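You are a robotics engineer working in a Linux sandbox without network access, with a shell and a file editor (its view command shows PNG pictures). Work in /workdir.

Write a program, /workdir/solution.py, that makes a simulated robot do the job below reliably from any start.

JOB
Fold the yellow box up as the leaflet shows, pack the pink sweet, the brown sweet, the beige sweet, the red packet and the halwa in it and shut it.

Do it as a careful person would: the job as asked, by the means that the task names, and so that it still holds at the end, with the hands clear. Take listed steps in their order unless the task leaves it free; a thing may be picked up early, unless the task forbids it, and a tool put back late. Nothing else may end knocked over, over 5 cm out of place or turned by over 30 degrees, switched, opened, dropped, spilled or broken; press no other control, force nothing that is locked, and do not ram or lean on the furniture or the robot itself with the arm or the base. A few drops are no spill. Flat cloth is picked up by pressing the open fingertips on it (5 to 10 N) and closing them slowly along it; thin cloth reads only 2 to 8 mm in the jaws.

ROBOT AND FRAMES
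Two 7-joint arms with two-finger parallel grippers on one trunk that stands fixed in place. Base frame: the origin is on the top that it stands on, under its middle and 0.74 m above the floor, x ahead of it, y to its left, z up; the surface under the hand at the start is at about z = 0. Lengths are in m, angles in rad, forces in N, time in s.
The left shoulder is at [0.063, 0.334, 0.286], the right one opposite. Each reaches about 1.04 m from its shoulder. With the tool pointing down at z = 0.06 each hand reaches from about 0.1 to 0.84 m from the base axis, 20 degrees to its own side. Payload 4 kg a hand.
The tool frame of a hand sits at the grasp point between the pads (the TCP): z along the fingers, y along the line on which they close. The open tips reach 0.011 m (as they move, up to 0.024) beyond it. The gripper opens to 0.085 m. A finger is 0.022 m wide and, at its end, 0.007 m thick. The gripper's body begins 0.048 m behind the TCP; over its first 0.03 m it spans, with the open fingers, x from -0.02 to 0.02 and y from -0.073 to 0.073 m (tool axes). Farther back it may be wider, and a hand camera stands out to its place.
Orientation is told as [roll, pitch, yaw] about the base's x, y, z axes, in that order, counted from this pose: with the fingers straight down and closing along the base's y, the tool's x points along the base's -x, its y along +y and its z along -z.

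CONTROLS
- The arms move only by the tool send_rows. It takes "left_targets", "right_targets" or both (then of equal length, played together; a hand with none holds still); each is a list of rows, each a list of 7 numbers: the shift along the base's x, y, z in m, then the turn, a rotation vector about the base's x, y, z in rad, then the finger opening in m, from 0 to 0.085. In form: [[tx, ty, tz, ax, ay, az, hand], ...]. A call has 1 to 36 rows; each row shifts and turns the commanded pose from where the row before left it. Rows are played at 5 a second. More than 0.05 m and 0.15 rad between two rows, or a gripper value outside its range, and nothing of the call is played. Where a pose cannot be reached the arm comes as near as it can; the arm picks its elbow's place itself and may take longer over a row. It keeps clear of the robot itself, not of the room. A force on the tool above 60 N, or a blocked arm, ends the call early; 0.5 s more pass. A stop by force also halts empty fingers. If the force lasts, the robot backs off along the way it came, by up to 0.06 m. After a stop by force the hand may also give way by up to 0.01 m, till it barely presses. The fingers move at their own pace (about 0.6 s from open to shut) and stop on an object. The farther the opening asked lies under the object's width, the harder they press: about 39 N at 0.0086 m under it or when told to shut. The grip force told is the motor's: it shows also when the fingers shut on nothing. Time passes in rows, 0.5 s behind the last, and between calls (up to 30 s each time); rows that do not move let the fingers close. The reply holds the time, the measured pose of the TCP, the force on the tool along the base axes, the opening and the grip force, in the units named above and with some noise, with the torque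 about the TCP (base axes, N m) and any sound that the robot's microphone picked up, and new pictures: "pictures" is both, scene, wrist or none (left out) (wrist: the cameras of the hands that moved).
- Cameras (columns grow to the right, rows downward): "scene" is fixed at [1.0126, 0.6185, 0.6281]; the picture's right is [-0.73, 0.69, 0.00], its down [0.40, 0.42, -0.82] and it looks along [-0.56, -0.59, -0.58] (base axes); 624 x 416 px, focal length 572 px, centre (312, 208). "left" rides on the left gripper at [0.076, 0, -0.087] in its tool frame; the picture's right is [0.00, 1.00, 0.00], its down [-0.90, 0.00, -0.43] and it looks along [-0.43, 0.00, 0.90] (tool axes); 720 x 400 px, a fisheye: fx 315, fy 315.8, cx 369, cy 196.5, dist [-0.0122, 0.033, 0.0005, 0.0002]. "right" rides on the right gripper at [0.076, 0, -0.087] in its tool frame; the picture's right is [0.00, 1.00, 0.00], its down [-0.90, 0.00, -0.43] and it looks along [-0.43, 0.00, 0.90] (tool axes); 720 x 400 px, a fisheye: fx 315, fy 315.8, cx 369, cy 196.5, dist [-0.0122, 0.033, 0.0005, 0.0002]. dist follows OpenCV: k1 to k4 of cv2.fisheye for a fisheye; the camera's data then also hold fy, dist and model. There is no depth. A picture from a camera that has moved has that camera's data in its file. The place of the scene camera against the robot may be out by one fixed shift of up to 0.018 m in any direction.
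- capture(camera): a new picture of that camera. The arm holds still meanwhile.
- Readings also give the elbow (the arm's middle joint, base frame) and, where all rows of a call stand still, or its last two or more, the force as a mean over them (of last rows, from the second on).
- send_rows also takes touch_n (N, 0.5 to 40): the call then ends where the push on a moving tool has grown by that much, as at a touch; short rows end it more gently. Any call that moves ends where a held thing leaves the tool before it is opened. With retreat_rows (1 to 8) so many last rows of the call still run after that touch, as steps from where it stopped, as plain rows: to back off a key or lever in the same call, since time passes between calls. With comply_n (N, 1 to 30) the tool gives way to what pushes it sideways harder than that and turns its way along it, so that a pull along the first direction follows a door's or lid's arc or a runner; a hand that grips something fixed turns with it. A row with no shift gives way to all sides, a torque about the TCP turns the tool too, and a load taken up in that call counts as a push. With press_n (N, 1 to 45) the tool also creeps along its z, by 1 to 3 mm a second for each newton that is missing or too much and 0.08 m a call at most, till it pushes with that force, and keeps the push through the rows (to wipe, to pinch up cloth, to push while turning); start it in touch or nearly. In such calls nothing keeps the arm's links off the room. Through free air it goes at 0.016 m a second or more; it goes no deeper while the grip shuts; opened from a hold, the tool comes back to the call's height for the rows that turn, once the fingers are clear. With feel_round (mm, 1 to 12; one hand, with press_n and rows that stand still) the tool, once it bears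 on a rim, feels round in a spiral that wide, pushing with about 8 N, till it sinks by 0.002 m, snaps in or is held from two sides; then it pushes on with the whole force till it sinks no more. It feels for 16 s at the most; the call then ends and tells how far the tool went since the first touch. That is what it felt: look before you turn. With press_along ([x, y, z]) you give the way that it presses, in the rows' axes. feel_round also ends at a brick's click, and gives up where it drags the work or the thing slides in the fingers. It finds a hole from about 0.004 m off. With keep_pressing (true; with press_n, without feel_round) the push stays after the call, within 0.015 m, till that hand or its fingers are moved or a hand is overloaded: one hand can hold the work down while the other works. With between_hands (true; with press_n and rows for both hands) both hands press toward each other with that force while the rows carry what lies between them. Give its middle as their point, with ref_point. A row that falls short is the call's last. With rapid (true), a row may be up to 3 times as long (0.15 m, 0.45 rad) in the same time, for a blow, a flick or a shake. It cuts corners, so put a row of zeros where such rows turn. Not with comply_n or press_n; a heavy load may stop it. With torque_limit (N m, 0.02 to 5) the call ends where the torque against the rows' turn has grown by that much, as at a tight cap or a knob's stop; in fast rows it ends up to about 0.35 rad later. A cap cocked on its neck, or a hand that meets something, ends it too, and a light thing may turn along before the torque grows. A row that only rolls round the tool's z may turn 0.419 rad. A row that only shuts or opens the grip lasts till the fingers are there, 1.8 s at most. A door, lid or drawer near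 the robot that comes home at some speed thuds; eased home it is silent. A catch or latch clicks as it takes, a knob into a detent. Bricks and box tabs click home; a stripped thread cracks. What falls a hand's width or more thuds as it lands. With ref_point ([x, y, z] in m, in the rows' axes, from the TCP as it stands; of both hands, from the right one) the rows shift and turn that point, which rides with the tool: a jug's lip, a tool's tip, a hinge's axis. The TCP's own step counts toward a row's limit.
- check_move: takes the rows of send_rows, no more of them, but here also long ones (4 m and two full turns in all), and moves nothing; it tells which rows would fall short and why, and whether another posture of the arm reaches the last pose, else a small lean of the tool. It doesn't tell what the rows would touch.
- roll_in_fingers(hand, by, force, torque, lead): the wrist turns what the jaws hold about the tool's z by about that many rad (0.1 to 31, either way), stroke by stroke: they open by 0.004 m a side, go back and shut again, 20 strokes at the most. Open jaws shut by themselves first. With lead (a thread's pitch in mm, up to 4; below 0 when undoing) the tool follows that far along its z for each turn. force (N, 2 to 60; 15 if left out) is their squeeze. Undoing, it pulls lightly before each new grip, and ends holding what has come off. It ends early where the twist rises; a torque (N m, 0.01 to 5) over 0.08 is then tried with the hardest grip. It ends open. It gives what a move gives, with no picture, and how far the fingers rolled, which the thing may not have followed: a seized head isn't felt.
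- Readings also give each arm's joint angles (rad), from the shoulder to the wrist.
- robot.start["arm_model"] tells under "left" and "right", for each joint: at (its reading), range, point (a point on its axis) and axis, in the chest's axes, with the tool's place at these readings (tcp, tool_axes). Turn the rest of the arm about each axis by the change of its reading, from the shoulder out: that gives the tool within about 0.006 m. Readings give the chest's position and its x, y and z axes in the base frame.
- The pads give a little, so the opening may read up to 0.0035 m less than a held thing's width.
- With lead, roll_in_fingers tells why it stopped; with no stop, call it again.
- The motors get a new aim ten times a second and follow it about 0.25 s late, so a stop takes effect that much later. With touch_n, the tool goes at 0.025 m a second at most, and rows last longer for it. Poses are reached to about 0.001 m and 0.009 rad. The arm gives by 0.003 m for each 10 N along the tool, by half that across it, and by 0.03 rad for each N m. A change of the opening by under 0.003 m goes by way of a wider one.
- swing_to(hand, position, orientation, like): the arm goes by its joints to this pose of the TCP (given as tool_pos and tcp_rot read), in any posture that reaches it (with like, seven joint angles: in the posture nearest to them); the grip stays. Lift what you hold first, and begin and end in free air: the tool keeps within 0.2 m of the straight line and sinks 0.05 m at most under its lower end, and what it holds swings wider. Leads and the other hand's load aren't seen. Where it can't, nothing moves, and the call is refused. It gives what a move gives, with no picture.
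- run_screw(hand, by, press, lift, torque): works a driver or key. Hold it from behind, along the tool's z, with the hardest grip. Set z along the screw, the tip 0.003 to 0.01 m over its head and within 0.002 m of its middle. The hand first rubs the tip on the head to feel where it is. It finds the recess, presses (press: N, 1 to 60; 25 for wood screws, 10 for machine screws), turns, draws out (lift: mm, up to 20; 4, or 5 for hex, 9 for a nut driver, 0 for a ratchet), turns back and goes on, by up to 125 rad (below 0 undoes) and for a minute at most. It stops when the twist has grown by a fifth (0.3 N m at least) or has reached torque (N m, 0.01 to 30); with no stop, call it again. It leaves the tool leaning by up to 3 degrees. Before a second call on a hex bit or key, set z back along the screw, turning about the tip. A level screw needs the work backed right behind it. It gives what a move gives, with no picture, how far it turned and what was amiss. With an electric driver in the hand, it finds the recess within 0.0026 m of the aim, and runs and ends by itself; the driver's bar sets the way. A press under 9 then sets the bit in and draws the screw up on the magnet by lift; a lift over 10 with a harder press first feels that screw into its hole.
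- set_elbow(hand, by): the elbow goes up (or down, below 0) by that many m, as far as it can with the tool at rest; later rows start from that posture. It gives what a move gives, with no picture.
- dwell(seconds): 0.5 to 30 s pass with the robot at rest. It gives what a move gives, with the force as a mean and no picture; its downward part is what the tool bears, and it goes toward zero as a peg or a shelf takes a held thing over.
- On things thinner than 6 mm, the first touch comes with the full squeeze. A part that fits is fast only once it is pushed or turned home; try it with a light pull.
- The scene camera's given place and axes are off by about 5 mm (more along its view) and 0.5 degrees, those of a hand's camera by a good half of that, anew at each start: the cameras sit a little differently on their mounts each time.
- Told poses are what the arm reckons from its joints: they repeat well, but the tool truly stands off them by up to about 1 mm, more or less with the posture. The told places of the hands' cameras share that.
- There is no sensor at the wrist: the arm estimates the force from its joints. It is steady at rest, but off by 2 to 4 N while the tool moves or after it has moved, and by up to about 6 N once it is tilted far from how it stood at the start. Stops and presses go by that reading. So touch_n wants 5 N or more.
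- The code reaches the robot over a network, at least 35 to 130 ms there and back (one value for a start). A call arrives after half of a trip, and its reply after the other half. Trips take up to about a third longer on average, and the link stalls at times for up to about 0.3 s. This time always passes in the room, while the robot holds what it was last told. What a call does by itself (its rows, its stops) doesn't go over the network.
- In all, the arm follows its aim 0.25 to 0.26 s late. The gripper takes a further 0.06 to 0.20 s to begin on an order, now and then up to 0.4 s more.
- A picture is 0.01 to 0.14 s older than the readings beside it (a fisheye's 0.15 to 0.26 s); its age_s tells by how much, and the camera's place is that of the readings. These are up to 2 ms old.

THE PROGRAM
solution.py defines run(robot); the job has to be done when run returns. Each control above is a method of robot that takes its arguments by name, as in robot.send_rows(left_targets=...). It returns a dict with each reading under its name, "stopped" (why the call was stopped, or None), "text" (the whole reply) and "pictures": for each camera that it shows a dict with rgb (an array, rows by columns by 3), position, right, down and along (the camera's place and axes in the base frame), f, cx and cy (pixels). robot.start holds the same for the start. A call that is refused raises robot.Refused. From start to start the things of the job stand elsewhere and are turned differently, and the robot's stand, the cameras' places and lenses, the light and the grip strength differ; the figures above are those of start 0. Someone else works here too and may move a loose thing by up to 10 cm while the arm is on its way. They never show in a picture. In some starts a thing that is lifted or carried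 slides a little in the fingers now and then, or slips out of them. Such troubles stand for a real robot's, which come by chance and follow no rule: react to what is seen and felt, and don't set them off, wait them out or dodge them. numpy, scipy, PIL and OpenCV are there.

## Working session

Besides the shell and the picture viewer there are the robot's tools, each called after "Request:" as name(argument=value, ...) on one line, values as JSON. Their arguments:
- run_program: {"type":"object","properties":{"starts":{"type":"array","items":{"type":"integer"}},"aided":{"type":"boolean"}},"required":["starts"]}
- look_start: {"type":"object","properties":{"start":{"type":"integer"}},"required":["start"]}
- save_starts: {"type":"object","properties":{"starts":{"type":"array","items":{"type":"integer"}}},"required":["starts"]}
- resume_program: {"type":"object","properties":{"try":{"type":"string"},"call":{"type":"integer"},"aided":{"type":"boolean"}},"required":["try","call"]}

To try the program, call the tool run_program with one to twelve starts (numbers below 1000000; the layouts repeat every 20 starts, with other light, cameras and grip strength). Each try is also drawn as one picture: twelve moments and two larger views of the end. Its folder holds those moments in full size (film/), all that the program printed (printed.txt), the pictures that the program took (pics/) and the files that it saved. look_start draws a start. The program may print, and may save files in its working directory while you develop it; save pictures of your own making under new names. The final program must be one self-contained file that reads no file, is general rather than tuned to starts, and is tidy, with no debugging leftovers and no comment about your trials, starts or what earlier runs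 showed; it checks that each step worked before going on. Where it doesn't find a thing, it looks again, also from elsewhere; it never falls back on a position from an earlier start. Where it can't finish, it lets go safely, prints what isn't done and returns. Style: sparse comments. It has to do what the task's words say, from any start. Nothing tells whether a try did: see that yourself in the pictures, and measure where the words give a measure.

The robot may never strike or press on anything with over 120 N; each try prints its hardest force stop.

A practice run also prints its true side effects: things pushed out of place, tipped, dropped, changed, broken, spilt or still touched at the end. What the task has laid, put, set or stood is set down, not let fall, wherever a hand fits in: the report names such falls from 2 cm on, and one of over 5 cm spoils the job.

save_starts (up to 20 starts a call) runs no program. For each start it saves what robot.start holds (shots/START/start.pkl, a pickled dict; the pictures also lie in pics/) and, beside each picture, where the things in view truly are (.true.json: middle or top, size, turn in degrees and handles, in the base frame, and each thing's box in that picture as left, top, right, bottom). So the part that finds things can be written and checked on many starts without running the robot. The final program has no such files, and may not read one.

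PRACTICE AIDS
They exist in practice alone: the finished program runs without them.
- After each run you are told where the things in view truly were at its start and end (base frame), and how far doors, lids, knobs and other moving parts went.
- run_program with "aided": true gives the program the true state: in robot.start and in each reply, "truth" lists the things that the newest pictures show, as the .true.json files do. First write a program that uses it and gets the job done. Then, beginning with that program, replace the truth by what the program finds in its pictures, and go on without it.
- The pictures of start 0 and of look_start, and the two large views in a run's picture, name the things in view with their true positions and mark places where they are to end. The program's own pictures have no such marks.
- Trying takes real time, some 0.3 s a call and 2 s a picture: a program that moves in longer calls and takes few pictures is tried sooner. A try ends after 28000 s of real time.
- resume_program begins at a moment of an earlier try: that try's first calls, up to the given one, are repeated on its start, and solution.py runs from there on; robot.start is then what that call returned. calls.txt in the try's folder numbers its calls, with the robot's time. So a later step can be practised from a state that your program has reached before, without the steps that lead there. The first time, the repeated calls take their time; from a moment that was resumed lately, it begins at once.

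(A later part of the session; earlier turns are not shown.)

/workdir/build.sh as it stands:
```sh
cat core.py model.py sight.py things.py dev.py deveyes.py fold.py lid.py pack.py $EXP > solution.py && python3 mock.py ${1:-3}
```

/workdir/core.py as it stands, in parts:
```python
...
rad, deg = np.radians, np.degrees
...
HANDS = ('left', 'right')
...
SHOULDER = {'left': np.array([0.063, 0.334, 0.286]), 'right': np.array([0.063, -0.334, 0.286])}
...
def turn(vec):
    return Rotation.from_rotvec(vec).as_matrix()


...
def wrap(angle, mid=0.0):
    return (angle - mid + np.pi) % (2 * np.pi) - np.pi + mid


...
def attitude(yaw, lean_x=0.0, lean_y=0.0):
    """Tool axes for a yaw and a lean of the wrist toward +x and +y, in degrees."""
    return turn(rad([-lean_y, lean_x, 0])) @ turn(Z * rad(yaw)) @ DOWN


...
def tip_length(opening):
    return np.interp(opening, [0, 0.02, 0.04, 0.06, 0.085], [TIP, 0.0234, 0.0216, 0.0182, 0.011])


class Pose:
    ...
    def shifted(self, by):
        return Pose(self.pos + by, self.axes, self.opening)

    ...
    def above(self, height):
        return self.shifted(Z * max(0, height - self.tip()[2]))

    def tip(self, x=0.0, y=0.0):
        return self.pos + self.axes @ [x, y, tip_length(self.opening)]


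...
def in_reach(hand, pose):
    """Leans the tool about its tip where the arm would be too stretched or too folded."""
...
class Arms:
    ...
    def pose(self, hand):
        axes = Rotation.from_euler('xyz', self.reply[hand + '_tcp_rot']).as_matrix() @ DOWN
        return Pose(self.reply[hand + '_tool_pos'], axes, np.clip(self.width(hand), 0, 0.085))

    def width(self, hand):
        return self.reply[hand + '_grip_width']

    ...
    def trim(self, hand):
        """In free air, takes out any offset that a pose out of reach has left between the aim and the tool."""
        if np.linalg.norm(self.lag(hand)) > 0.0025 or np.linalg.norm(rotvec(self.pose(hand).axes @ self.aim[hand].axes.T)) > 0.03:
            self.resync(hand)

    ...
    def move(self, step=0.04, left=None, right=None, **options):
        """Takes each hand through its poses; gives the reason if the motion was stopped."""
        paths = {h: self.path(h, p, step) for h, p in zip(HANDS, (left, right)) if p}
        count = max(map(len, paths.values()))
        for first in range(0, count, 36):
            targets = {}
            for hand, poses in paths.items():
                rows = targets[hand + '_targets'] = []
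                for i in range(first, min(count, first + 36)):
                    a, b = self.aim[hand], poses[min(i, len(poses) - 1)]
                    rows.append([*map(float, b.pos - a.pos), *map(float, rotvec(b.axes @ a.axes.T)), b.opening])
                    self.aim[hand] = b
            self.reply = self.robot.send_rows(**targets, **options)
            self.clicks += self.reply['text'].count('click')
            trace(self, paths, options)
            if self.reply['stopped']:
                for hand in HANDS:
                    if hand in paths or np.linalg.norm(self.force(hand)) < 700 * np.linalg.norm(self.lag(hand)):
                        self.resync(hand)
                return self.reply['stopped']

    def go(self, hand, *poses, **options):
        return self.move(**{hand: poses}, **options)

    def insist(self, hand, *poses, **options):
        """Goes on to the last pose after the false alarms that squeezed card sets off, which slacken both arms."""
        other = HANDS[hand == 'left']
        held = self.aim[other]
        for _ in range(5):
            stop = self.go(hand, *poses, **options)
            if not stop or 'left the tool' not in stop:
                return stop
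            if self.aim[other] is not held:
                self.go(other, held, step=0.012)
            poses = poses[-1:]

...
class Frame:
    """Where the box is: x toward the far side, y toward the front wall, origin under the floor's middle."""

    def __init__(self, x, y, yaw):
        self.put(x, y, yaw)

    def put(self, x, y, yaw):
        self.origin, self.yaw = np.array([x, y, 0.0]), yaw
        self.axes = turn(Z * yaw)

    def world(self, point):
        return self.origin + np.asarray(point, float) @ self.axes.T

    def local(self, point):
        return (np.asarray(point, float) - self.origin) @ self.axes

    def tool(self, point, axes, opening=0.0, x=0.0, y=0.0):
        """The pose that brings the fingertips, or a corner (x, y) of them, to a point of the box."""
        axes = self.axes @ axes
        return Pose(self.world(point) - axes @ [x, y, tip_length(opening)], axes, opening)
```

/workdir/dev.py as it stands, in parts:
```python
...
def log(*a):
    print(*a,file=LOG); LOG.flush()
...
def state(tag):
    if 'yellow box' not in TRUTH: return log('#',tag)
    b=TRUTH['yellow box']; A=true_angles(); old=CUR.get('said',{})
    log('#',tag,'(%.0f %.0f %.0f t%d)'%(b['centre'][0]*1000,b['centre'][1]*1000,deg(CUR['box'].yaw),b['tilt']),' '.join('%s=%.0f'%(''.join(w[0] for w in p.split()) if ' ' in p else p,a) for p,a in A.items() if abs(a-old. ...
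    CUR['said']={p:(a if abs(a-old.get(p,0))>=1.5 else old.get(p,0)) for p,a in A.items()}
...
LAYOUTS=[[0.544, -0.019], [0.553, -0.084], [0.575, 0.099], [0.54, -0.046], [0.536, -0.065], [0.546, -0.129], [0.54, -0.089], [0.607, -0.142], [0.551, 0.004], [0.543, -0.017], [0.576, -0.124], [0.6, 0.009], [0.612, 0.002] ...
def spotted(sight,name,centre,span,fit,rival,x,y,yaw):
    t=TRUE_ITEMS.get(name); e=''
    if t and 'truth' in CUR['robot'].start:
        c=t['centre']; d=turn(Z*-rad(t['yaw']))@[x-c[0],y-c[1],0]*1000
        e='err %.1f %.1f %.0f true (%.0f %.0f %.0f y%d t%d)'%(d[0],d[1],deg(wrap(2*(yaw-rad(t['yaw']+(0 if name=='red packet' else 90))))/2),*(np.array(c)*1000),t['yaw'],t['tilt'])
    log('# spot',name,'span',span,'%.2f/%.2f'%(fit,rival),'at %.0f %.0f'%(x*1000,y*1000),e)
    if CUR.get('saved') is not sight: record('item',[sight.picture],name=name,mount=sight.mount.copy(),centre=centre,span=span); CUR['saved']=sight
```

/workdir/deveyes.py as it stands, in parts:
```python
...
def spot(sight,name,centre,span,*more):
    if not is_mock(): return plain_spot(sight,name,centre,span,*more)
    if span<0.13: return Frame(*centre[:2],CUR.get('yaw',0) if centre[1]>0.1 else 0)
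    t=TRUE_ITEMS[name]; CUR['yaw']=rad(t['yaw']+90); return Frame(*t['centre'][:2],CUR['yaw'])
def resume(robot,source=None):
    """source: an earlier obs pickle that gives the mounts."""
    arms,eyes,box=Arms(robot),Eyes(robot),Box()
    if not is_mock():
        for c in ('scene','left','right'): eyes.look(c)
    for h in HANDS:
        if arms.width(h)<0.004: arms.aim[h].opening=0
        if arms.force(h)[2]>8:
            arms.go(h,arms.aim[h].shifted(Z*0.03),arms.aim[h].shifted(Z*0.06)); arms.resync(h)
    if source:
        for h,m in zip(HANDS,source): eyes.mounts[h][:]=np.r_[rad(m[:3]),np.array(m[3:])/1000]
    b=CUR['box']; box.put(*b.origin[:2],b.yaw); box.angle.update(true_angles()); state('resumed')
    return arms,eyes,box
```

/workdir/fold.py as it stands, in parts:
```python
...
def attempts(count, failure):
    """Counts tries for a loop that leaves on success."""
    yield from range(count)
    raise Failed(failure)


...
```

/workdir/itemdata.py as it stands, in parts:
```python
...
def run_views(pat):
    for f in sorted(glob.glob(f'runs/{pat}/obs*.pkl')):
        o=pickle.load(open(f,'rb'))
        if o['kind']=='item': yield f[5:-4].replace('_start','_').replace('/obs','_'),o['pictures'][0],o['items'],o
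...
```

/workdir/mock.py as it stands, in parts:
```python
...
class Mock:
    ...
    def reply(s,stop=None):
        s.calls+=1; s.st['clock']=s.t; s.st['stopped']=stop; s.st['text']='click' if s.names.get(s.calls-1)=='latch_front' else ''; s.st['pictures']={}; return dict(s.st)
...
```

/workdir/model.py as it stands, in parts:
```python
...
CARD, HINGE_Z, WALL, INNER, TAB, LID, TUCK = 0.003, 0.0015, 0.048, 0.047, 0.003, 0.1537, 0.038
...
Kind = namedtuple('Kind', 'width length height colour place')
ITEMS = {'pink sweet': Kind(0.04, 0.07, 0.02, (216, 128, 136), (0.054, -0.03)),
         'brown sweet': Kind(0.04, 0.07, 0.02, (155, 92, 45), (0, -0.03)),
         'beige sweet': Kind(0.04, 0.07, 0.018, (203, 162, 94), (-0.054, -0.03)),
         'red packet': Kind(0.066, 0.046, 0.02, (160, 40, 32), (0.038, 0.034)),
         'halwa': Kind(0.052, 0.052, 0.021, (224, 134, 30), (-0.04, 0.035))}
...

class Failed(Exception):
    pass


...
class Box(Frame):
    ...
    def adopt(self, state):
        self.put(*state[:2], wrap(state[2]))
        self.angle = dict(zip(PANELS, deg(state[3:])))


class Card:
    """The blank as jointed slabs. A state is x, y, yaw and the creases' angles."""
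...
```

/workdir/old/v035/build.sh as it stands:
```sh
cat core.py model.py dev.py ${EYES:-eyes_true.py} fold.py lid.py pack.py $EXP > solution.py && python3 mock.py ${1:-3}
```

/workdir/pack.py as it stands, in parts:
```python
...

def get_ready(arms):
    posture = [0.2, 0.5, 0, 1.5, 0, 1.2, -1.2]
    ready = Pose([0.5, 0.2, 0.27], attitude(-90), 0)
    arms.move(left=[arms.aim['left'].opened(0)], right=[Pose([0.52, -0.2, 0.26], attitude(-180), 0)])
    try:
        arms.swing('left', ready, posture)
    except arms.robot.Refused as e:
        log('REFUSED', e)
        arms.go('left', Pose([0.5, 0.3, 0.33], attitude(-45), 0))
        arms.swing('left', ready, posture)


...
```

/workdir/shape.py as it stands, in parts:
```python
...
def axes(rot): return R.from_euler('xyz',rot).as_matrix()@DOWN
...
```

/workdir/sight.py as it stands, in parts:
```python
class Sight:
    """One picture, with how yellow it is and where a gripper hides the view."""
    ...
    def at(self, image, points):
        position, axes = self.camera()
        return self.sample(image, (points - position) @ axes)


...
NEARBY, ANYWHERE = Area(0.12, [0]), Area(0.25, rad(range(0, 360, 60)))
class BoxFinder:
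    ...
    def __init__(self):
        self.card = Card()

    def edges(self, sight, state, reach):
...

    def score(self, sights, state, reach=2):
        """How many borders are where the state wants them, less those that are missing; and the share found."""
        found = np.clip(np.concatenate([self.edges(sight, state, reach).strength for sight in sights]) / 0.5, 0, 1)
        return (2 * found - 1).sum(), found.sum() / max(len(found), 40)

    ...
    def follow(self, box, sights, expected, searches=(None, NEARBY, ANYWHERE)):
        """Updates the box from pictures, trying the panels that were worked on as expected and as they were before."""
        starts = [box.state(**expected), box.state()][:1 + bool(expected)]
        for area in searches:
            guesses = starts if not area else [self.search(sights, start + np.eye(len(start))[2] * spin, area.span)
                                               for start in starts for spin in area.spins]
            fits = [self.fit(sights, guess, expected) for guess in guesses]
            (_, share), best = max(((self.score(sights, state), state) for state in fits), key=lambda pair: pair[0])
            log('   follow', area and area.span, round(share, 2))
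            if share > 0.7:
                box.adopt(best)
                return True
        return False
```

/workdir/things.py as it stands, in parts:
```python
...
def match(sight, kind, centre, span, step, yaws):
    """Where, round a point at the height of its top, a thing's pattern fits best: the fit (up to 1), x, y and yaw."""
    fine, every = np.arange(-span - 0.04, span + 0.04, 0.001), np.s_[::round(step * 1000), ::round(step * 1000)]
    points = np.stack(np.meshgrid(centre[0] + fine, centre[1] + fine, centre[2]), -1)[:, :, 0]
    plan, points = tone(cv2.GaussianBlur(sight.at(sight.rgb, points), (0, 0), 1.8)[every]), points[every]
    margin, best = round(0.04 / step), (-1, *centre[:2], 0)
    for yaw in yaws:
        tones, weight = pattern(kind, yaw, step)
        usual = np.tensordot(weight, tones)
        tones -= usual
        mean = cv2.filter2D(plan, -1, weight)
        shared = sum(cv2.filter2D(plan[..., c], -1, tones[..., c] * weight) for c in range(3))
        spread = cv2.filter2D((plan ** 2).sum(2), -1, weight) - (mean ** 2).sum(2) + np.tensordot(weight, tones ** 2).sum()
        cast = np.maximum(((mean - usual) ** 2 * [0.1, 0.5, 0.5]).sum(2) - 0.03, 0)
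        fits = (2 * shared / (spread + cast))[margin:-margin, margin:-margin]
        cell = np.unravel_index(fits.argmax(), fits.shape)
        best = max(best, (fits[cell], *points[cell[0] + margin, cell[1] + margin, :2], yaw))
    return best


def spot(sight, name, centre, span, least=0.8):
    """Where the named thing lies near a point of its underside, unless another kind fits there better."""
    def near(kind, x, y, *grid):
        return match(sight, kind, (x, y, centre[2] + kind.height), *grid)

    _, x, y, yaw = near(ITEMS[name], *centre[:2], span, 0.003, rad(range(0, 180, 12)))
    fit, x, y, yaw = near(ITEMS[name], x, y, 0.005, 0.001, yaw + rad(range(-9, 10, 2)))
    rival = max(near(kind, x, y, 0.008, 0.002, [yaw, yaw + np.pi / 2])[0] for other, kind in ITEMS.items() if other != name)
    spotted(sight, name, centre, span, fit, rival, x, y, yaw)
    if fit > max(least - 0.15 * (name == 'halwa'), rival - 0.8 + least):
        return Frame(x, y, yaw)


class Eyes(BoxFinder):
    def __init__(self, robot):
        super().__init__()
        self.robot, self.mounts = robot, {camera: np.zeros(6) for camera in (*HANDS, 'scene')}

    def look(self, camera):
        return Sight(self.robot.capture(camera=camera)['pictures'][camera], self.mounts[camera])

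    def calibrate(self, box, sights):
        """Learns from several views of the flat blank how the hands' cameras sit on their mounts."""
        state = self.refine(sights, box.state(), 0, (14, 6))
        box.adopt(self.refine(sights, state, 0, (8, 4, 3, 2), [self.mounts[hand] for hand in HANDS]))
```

```bash
cd /workdir && python3 - <<'E'
s=open('model.py').read()
a=s.index("ITEMS = {"); b=s.index("class Failed")
s=s[:a]+'''ITEMS = {'pink sweet': Kind(0.04, 0.07, 0.02, (198, 115, 118), (0.054, -0.032)),
         'brown sweet': Kind(0.04, 0.07, 0.02, (144, 84, 44), (0, -0.032)),
         'beige sweet': Kind(0.04, 0.07, 0.018, (184, 140, 76), (-0.054, -0.032)),
         'red packet': Kind(0.066, 0.046, 0.02, (154, 42, 34), (0.038, 0.038)),
         'halwa': Kind(0.051, 0.051, 0.021, (210, 121, 27), (-0.04, 0.038))}
LABEL, TRAY_Z = (222, 203, 169), 0.004


'''+s[b:]
open('model.py','w').write(s)

s=open('core.py').read()
s=s.replace('''    def __init__(self, x, y, yaw):
        self.put(x, y, yaw)

    def put(self, x, y, yaw):
        self.origin, self.yaw = np.array([x, y, 0.0]), yaw
''','''    def __init__(self, x, y, yaw, z=0.0):
        self.put(x, y, yaw, z)

    def put(self, x, y, yaw, z=0.0):
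        self.origin, self.yaw = np.array([x, y, z]), yaw
''')
s=s.replace('''            if self.reply['stopped']:
''','''            stop = self.reply['stopped'] or ('out of reach' if 'out of reach' in self.reply['text'] else None)
            if stop:
''').replace("return self.reply['stopped']","return stop")
s=s.replace('''    """Where the box is: x toward the far side, y toward the front wall, origin under the floor's middle."""''','''    """A level frame under a thing's middle. The box's x points to its far side, its y to its front wall."""''')
open('core.py','w').write(s)

s=open('sight.py').read()
s=s.replace("self.card = Card()\n","self.card, self.tolerance = Card(), 6\n")
s=s.replace("def score(self, sights, state, reach=2):","def score(self, sights, state, reach):").replace("(self.score(sights, state), state)","(self.score(sights, state, self.tolerance), state)")
open('sight.py','w').write(s)

s=open('things.py').read()
a=s.index("def spot("); b=s.index("class Eyes")
s=s[:a]+'''def has_text(sight, kind, top, yaw):
    along = turn(Z * yaw) @ (X if kind.width > kind.length else Y)
    lines = top + np.linspace(-0.014, 0.014, 29)[:, None] * along + np.outer([-0.011, 0, 0.011], np.cross(Z, along))[:, None]
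    before, text, after = sight.at(sight.rgb, lines)[..., 1].mean(1)
    return text < 0.92 * min(before, after)


def spot(sight, name, centre, span, least=0.8, levels=(TRAY_Z, TRAY_Z + 0.02)):
    """Finds the named thing near a point under it. Its size in the picture tells on which level it lies."""
    def on_level(z):
        return camera + (top - camera) * (z + kind.height - camera[2]) / (top - camera)[2]

    kind, camera = ITEMS[name], sight.camera()[0]
    _, top, yaw = match(sight, kind, centre + Z * kind.height, span, 0.003, rad(range(0, 180, 12)))
    level = max(levels, key=lambda z: match(sight, kind, on_level(z - 0.003), 0.005, 0.001, [yaw])[0])
    fit, top, yaw = match(sight, kind, on_level(level), 0.005, 0.001, yaw + rad(range(-9, 10, 2)))
    rival = max(match(sight, other, top, 0.008, 0.002, [yaw, yaw + np.pi / 2])[0] for other in ITEMS.values() if other != kind)
    spotted(sight, name, centre, span, fit, rival, *top[:2], yaw, level, has_text(sight, kind, top, yaw))
    if fit > max(least - 0.1 * (name == 'halwa'), least + rival - 0.8) and has_text(sight, kind, top, yaw):
        return Frame(*top[:2], yaw, level)


'''+s[b:]
s=s.replace("the fit (up to 1), x, y and yaw.","the fit (up to 1), place and yaw.")
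s=s.replace("margin, best = round(0.04 / step), (-1, *centre[:2], 0)","margin, found = round(0.04 / step), []")
s=s.replace('''        best = max(best, (fits[cell], *points[cell[0] + margin, cell[1] + margin, :2], yaw))
    return best''','''        found.append((fits[cell], points[cell[0] + margin, cell[1] + margin], yaw))
    return max(found, key=lambda entry: entry[0])''')
s=s.replace("for hand in HANDS]))\n","for hand in HANDS]))\n        self.tolerance = 2.5\n")
open('things.py','w').write(s)

s=open('dev.py').read()
s=s.replace("fit,rival,x,y,yaw):","fit,rival,x,y,yaw,level,text):").replace("'at %.0f %.0f'%(x*1000,y*1000)","'at %.0f %.0f %.0f%s'%(x*1000,y*1000,level*1000,'' if text else ' NOTEXT')")
open('dev.py','w').write(s)
s=open('deveyes.py').read()
s=s.replace("if centre[1]>0.1 else 0)","if centre[1]>0.1 else 0,centre[2])").replace("CUR['yaw'])\n","CUR['yaw'],TRAY_Z)\n")
s=s.replace("    if source:\n","    eyes.tolerance=2.5 if source else 5\n    if source:\n")
open('deveyes.py','w').write(s)

s=open('pack.py').read()
b=s.index("def get_ready")
s='''

OVERVIEWS = [(0.48, 0.3), (0.45, 0.48), (0.55, 0.12), (0.55, -0.02), (0.38, 0.36), (0.58, 0.4), (0.4, 0.62)]
GRIPS = [(0.022, 0), (0.007, 0), (0.007, 0.014), (0.007, -0.014)]
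GRIP_HEIGHT, CARRY_Z = 0.0085, 0.072


def astride(item, height, opening, along=0.0):
    """The left fingers on both sides of a thing, leaning toward their camera."""
    return in_reach('left', item.tool([0, along, height], attitude(-90, 0, 8), opening))


class Packer:
    def __init__(self, arms, eyes, box):
        self.arms, self.eyes, self.box = arms, eyes, box
        self.seen, self.packed = {}, []

    def place(self, name):
        return Frame(*self.box.world([*ITEMS[name].place, 0])[:2], self.box.yaw, CARD)

    def is_in(self, item):
        return bool(np.all(np.abs(self.box.local(item.origin)[:2]) < [0.078, 0.06]))

    def is_placed(self, name):
        item, place = self.seen[name], self.place(name)
        askew = name != 'halwa' and abs(wrap(2 * (item.yaw - place.yaw))) > rad(14)
        return np.all(np.abs(place.local(item.origin)) < 0.006) and not askew

    def facing(self, name, item):
        """Turns a thing's frame so that the wrist keeps clear of the shoulder, or near the box of the lid."""
        out = item.origin - SHOULDER['left']
        best = self.box.yaw if self.box.local(item.origin)[1] < 0.14 else np.arctan2(out[1], out[0]) - rad(70)
        return Frame(*item.origin[:2], best if name == 'halwa' else best + wrap(2 * (item.yaw - best)) / 2, item.origin[2])

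    def travel(self, pose, **options):
        here = self.arms.aim['left']
        height = max(pose.tip()[2], min(here.tip()[2], 0.2), CARRY_Z)
        return self.arms.go('left', in_reach('left', here.above(min(height, 0.16))), in_reach('left', pose.above(height)), pose, **options)

    def look(self):
        self.arms.trim('left')
        return self.eyes.look('left')

    def search(self, name):
        for x, y in OVERVIEWS:
            self.travel(in_reach('left', Pose([x, y, 0.28], attitude(-90), 0.085)))
            sight = self.look()
            for other in ITEMS:
                if other not in self.packed and other not in self.seen:
                    item = spot(sight, other, np.array([x, y, TRAY_Z]), 0.25)
                    if item:
                        self.seen[other] = self.facing(other, item)
            if name in self.seen:
                return
        raise Failed(f'the {name} is nowhere to be seen')

    def approach(self, name, height, opening, span):
        """Comes over the thing and looks again; tells whether it is still right under the fingers."""
        item = self.seen.pop(name)
        if height > CARRY_Z:
            self.travel(astride(item, height, opening))
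        else:
            self.arms.go('left', astride(item, height, opening))
        sight = self.look()
        now = spot(sight, name, item.origin, span) or spot(sight, name, item.origin, 0.008, 0.6)
        if now:
            self.seen[name] = self.facing(name, now)
            return np.linalg.norm(now.origin - item.origin) < 0.012 and abs(self.seen[name].yaw - item.yaw) < 0.5

    def holds(self, name):
        return self.arms.reply['left_grasp_force'] > 2 and abs(self.arms.width('left') - ITEMS[name].width) < 0.005

    def let_go(self, opening):
        here = self.arms.aim['left']
        opened = Pose(here.tip() - here.axes[:, 2] * tip_length(opening), here.axes, opening)
        self.arms.go('left', opened, opened, opened.shifted(Z * 0.02), in_reach('left', opened.above(0.1)))

    def grasp(self, name, opening, along):
        arms, item = self.arms, self.seen[name]
        arms.go('left', astride(item, 0.03, opening, along))
        if not arms.go('left', astride(item, GRIP_HEIGHT, opening, along), step=0.005, touch_n=9):
            for squeeze in (0.0016, 0.0026):
                arms.go('left', *[astride(item, GRIP_HEIGHT, ITEMS[name].width - squeeze, along)] * 3)
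                log('   grip', name, arms.width('left'), arms.reply['left_grasp_force'])
                if self.holds(name):
                    return True
        self.let_go(opening)

    def put_in(self, name, along):
        """Carries the thing over the wall, allows for a slide in the fingers or a moved box, and sets it down."""
        arms, box, grip, place = self.arms, self.box, self.arms.aim['left'].opening, self.place(name)
        del self.seen[name]
        if not self.travel(astride(place, CARRY_Z - CARD, grip, along), step=0.03) and self.holds(name):
            sight, before = self.look(), box.state()
            self.eyes.follow(box, [sight], {}, (None, NEARBY))
            if np.all(np.abs(box.state() - before)[:3] < [0.006, 0.006, 0.05]):
                box.adopt(before)
            under = CARRY_Z - GRIP_HEIGHT
            held = spot(sight, name, place.world(Z * (under - CARD)), 0.025, 0.55, [under])
            slid = place.local(held.origin)[1] + 0.002 if held else 0
            log('   shift', round(slid * 1000, 1))
            along -= slid * (abs(slid) > 0.006)
            self.seen[name] = place = self.place(name)
            arms.go('left', astride(place, CARRY_Z - CARD, grip, along))
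            arms.go('left', astride(place, GRIP_HEIGHT - 0.001, grip, along), step=0.005, touch_n=7)
        self.let_go(ITEMS[name].width + 0.006)

    def pack(self, name):
        misses = carried = 0
        for _ in attempts(14, f'the {name} cannot be put in the box'):
            if name not in self.seen:
                self.search(name)
            room, along = GRIPS[max(misses % len(GRIPS), self.is_in(self.seen[name]))]
            opening = min(0.085, ITEMS[name].width + room)
            if not self.approach(name, 0.096, opening, 0.12):
                continue
            if self.is_placed(name) or (self.is_in(self.seen[name]) and misses + carried > 3):
                self.packed.append(name)
                return
            if self.approach(name, 0.046, opening, 0.04):
                if self.grasp(name, opening, along):
                    self.put_in(name, along)
                    carried += 1
                else:
                    misses += 1


'''+s[b:]
open('pack.py','w').write(s)
E
cat > t_it.py <<'E'
exec(open('itemdata.py').read()+open('things.py').read())
import sys
def spotted(sight,name,centre,span,fit,rival,x,y,yaw,level,text):
    global L; L=(fit,rival,x,y,level,text)
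for tag,p,it,o in run_views(sys.argv[1]):
    n=o['name']
    if n not in it or 0.02<o['span']<0.03: continue
    s=Sight(p,o['mount']); t=it[n]; c=np.array(t['centre'])
    r=spot(s,n,np.array(o['centre']),o['span'])
    e=np.array([L[2]-c[0],L[3]-c[1],L[4]-c[2]+ITEMS[n].height/2])*1000
    if (r and np.abs(e).max()>6.5) or (not r and np.abs(e[:2]).max()<12) or c[2]>0.02 or (not r and L[0]>0.8): print(tag,n,o['span'],bool(r),np.round(L[:2],2),L[5],e.round(),c,t['tilt'])
E
sh build.sh 7; python3 t_it.py '035_start2[15789]'
```

```text
ok: t=522 calls=194 pics=50
call 22 fold_over gap 12 link link [ 0.609 -0.109  0.005] [ 0.506 -0.157  0.037]
call 47 prise gap 4 link body [0.594 0.03  0.023] [ 0.538 -0.025  0.003]
call 48 prise gap 2 link body [0.593 0.024 0.048] [ 0.538 -0.025  0.003]
call 49 prise gap 14 link body [0.596 0.035 0.066] [ 0.538 -0.025  0.003]
035_25_022 red packet 0.04 False [0.89 0.74] False [0. 0. 0.] [0.55 0.21 0.01] 0
035_25_025 red packet 0.12 True [0.96 0.73] True [-0. -1. -8.] [ 0.62 -0.12  0.02] 27
035_27_011 pink sweet 0.04 False [0.71 0.82] True [-0. -0.  1.] [ 0.65 -0.18  0.01] 0
035_27_029 red packet 0.12 True [0.96 0.75] True [ 1. -0. -8.] [ 0.63 -0.12  0.02] 26
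035_28_010 pink sweet 0.25 True [0.94 0.67] True [-0. -2. -0.] [0.5  0.36 0.03] 0
035_28_011 pink sweet 0.12 True [0.93 0.66] True [ 2. -1. -0.] [0.5  0.36 0.03] 0
035_28_012 pink sweet 0.04 True [0.91 0.61] True [ 1. -1. -0.] [0.5  0.36 0.03] 0
035_28_015 pink sweet 0.12 True [0.92 0.79] True [ 1. -0.  1.] [ 0.63 -0.16  0.03] 0
035_28_020 brown sweet 0.25 False [0.85 0.72] False [-268.  -43.    1.] [ 0.63 -0.15  0.01] 0
035_28_021 brown sweet 0.12 False [0.83 0.67] False [-267.  -32.    1.] [ 0.63 -0.15  0.01] 0
035_28_022 brown sweet 0.04 False [0.86 0.69] False [-269.  -27.    1.] [ 0.63 -0.15  0.01] 0
035_28_023 brown sweet 0.12 False [0.85 0.68] False [-289.  -34.    1.] [ 0.63 -0.15  0.01] 0
035_28_024 brown sweet 0.12 False [0.81 0.64] False [-290.  -35.    1.] [ 0.63 -0.15  0.01] 0
035_28_025 brown sweet 0.04 False [0.86 0.67] False [-290.  -31.    1.] [ 0.63 -0.15  0.01] 0
035_28_026 brown sweet 0.12 False [0.85 0.68] False [-310.  -35.    1.] [ 0.63 -0.15  0.01] 0
035_28_027 brown sweet 0.12 False [0.81 0.65] False [-311.  -38.    1.] [ 0.63 -0.15  0.01] 0
035_28_028 brown sweet 0.04 False [0.85 0.68] False [-311.  -33.    1.] [ 0.63 -0.15  0.01] 0
035_28_029 brown sweet 0.12 False [0.85 0.7 ] False [-331.  -37.    1.] [ 0.63 -0.15  0.01] 0
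035_28_030 brown sweet 0.12 False [0.82 0.67] False [-332.  -39.    1.] [ 0.63 -0.15  0.01] 0
035_28_031 brown sweet 0.04 False [0.86 0.68] False [-332.  -35.    1.] [ 0.63 -0.15  0.01] 0
035_28_032 brown sweet 0.12 False [0.85 0.7 ] False [-353.  -37.    1.] [ 0.63 -0.15  0.01] 0
035_28_033 brown sweet 0.12 False [0.82 0.69] False [-353.  -38.    1.] [ 0.63 -0.15  0.01] 0
035_28_034 brown sweet 0.04 False [0.86 0.71] False [-353.  -33.    1.] [ 0.63 -0.15  0.01] 0
035_28_035 brown sweet 0.12 False [0.86 0.72] False [-374.  -35.    1.] [ 0.63 -0.15  0.01] 0
035_28_036 brown sweet 0.12 False [0.83 0.69] False [-374.  -36.    1.] [ 0.63 -0.15  0.01] 0
035_28_037 brown sweet 0.04 False [0.86 0.7 ] False [-373.  -32.    1.] [ 0.63 -0.15  0.01] 0
035_29_031 red packet 0.04 True [0.81 0.72] True [ 17. -13.   0.] [0.5  0.49 0.01] 0
035_29_035 red packet 0.04 False [0.79 0.68] True [ 1. -1.  0.] [0.5  0.49 0.01] 0
```

```bash
cd /workdir && python3 - <<'E'
s=open('things.py').read()
s=s.replace("def spot(sight, name, centre, span, least=0.8, levels=(TRAY_Z, TRAY_Z + 0.02)):","def spot(sight, name, centre, span, awaited=False, levels=(TRAY_Z, TRAY_Z + 0.02)):")
s=s.replace('''    if fit > max(least - 0.1 * (name == 'halwa'), least + rival - 0.8) and has_text(sight, kind, top, yaw):
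''','''    plain = fit > max(0.7 if name == 'halwa' else 0.8, rival) and has_text(sight, kind, top, yaw)
    if plain or (awaited and fit > max(0.55, rival - 0.2)):
''')
open('things.py','w').write(s)
s=open('pack.py').read()
a=s.index("    def approach("); b=s.index("    def holds(")
s=s[:a]+'''    def check(self, name, span):
        """Looks at a thing again from close by; tells whether it lies where it lay, or gives None if it is not seen."""
        item, sight = self.seen[name], self.look()
        now = spot(sight, name, item.origin, span) or spot(sight, name, item.origin, 0.008, True)
        if now:
            self.seen[name] = now = self.facing(name, now)
            return bool(np.linalg.norm(now.origin - item.origin) < 0.012 and abs(now.yaw - item.yaw) < 0.5)

'''+s[b:]
s=s.replace("0.025, 0.55, [under])","0.025, True, [under])")
a=s.index("    def pack("); b=s.index("def get_ready")
s=s[:a]+'''    def pack(self, name):
        unseen = misses = carried = 0
        for _ in attempts(14, f'the {name} cannot be put in the box'):
            if name not in self.seen:
                self.search(name)
            item = self.seen[name]
            room, along = GRIPS[max(misses % len(GRIPS), self.is_in(item))]
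            opening = min(0.085, ITEMS[name].width + room)
            self.travel(astride(item, 0.096, opening).shifted(item.axes @ X * (0, 0.05, -0.05)[unseen % 3]))
            still = self.check(name, 0.12)
            if still is None:
                unseen += 1
                if unseen % 3 != 1:
                    del self.seen[name]
            elif self.is_placed(name) or (self.is_in(self.seen[name]) and misses + carried > 3):
                return self.packed.append(name)
            elif still:
                self.travel(astride(self.seen[name], 0.046, opening, along))
                still = self.check(name, 0.04)
                if (still or (still is None and misses > 0)) and self.grasp(name, opening, along):
                    self.put_in(name, along)
                    carried += 1
                elif still is not False:
                    misses += 1


'''+s[b:]
s=s.replace('''        height = max(pose.tip()[2], min(here.tip()[2], 0.2), CARRY_Z)
        return self.arms.go('left', in_reach('left', here.above(min(height, 0.16))), in_reach('left', pose.above(height)), pose, **options)''','''        height = np.clip(max(pose.tip()[2], here.tip()[2]), CARRY_Z, 0.15)
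        far = np.linalg.norm((pose.tip() - here.tip())[:2]) > 0.03
        return self.arms.go('left', *[in_reach('left', end.above(height)) for end in (here, pose) if far], pose, **options)''')
s=s.replace('''        if not self.travel(astride(place, CARRY_Z - CARD, grip, along), step=0.03) and self.holds(name):''','''        way = in_reach('left', arms.aim['left'].above(CARRY_Z)), astride(place, CARRY_Z - CARD, grip, along)
        if not arms.go('left', *way, step=0.03) and self.holds(name):''')
open('pack.py','w').write(s)
E
sh build.sh 7 | head -1
```

```text
ok: t=517 calls=194 pics=50
```

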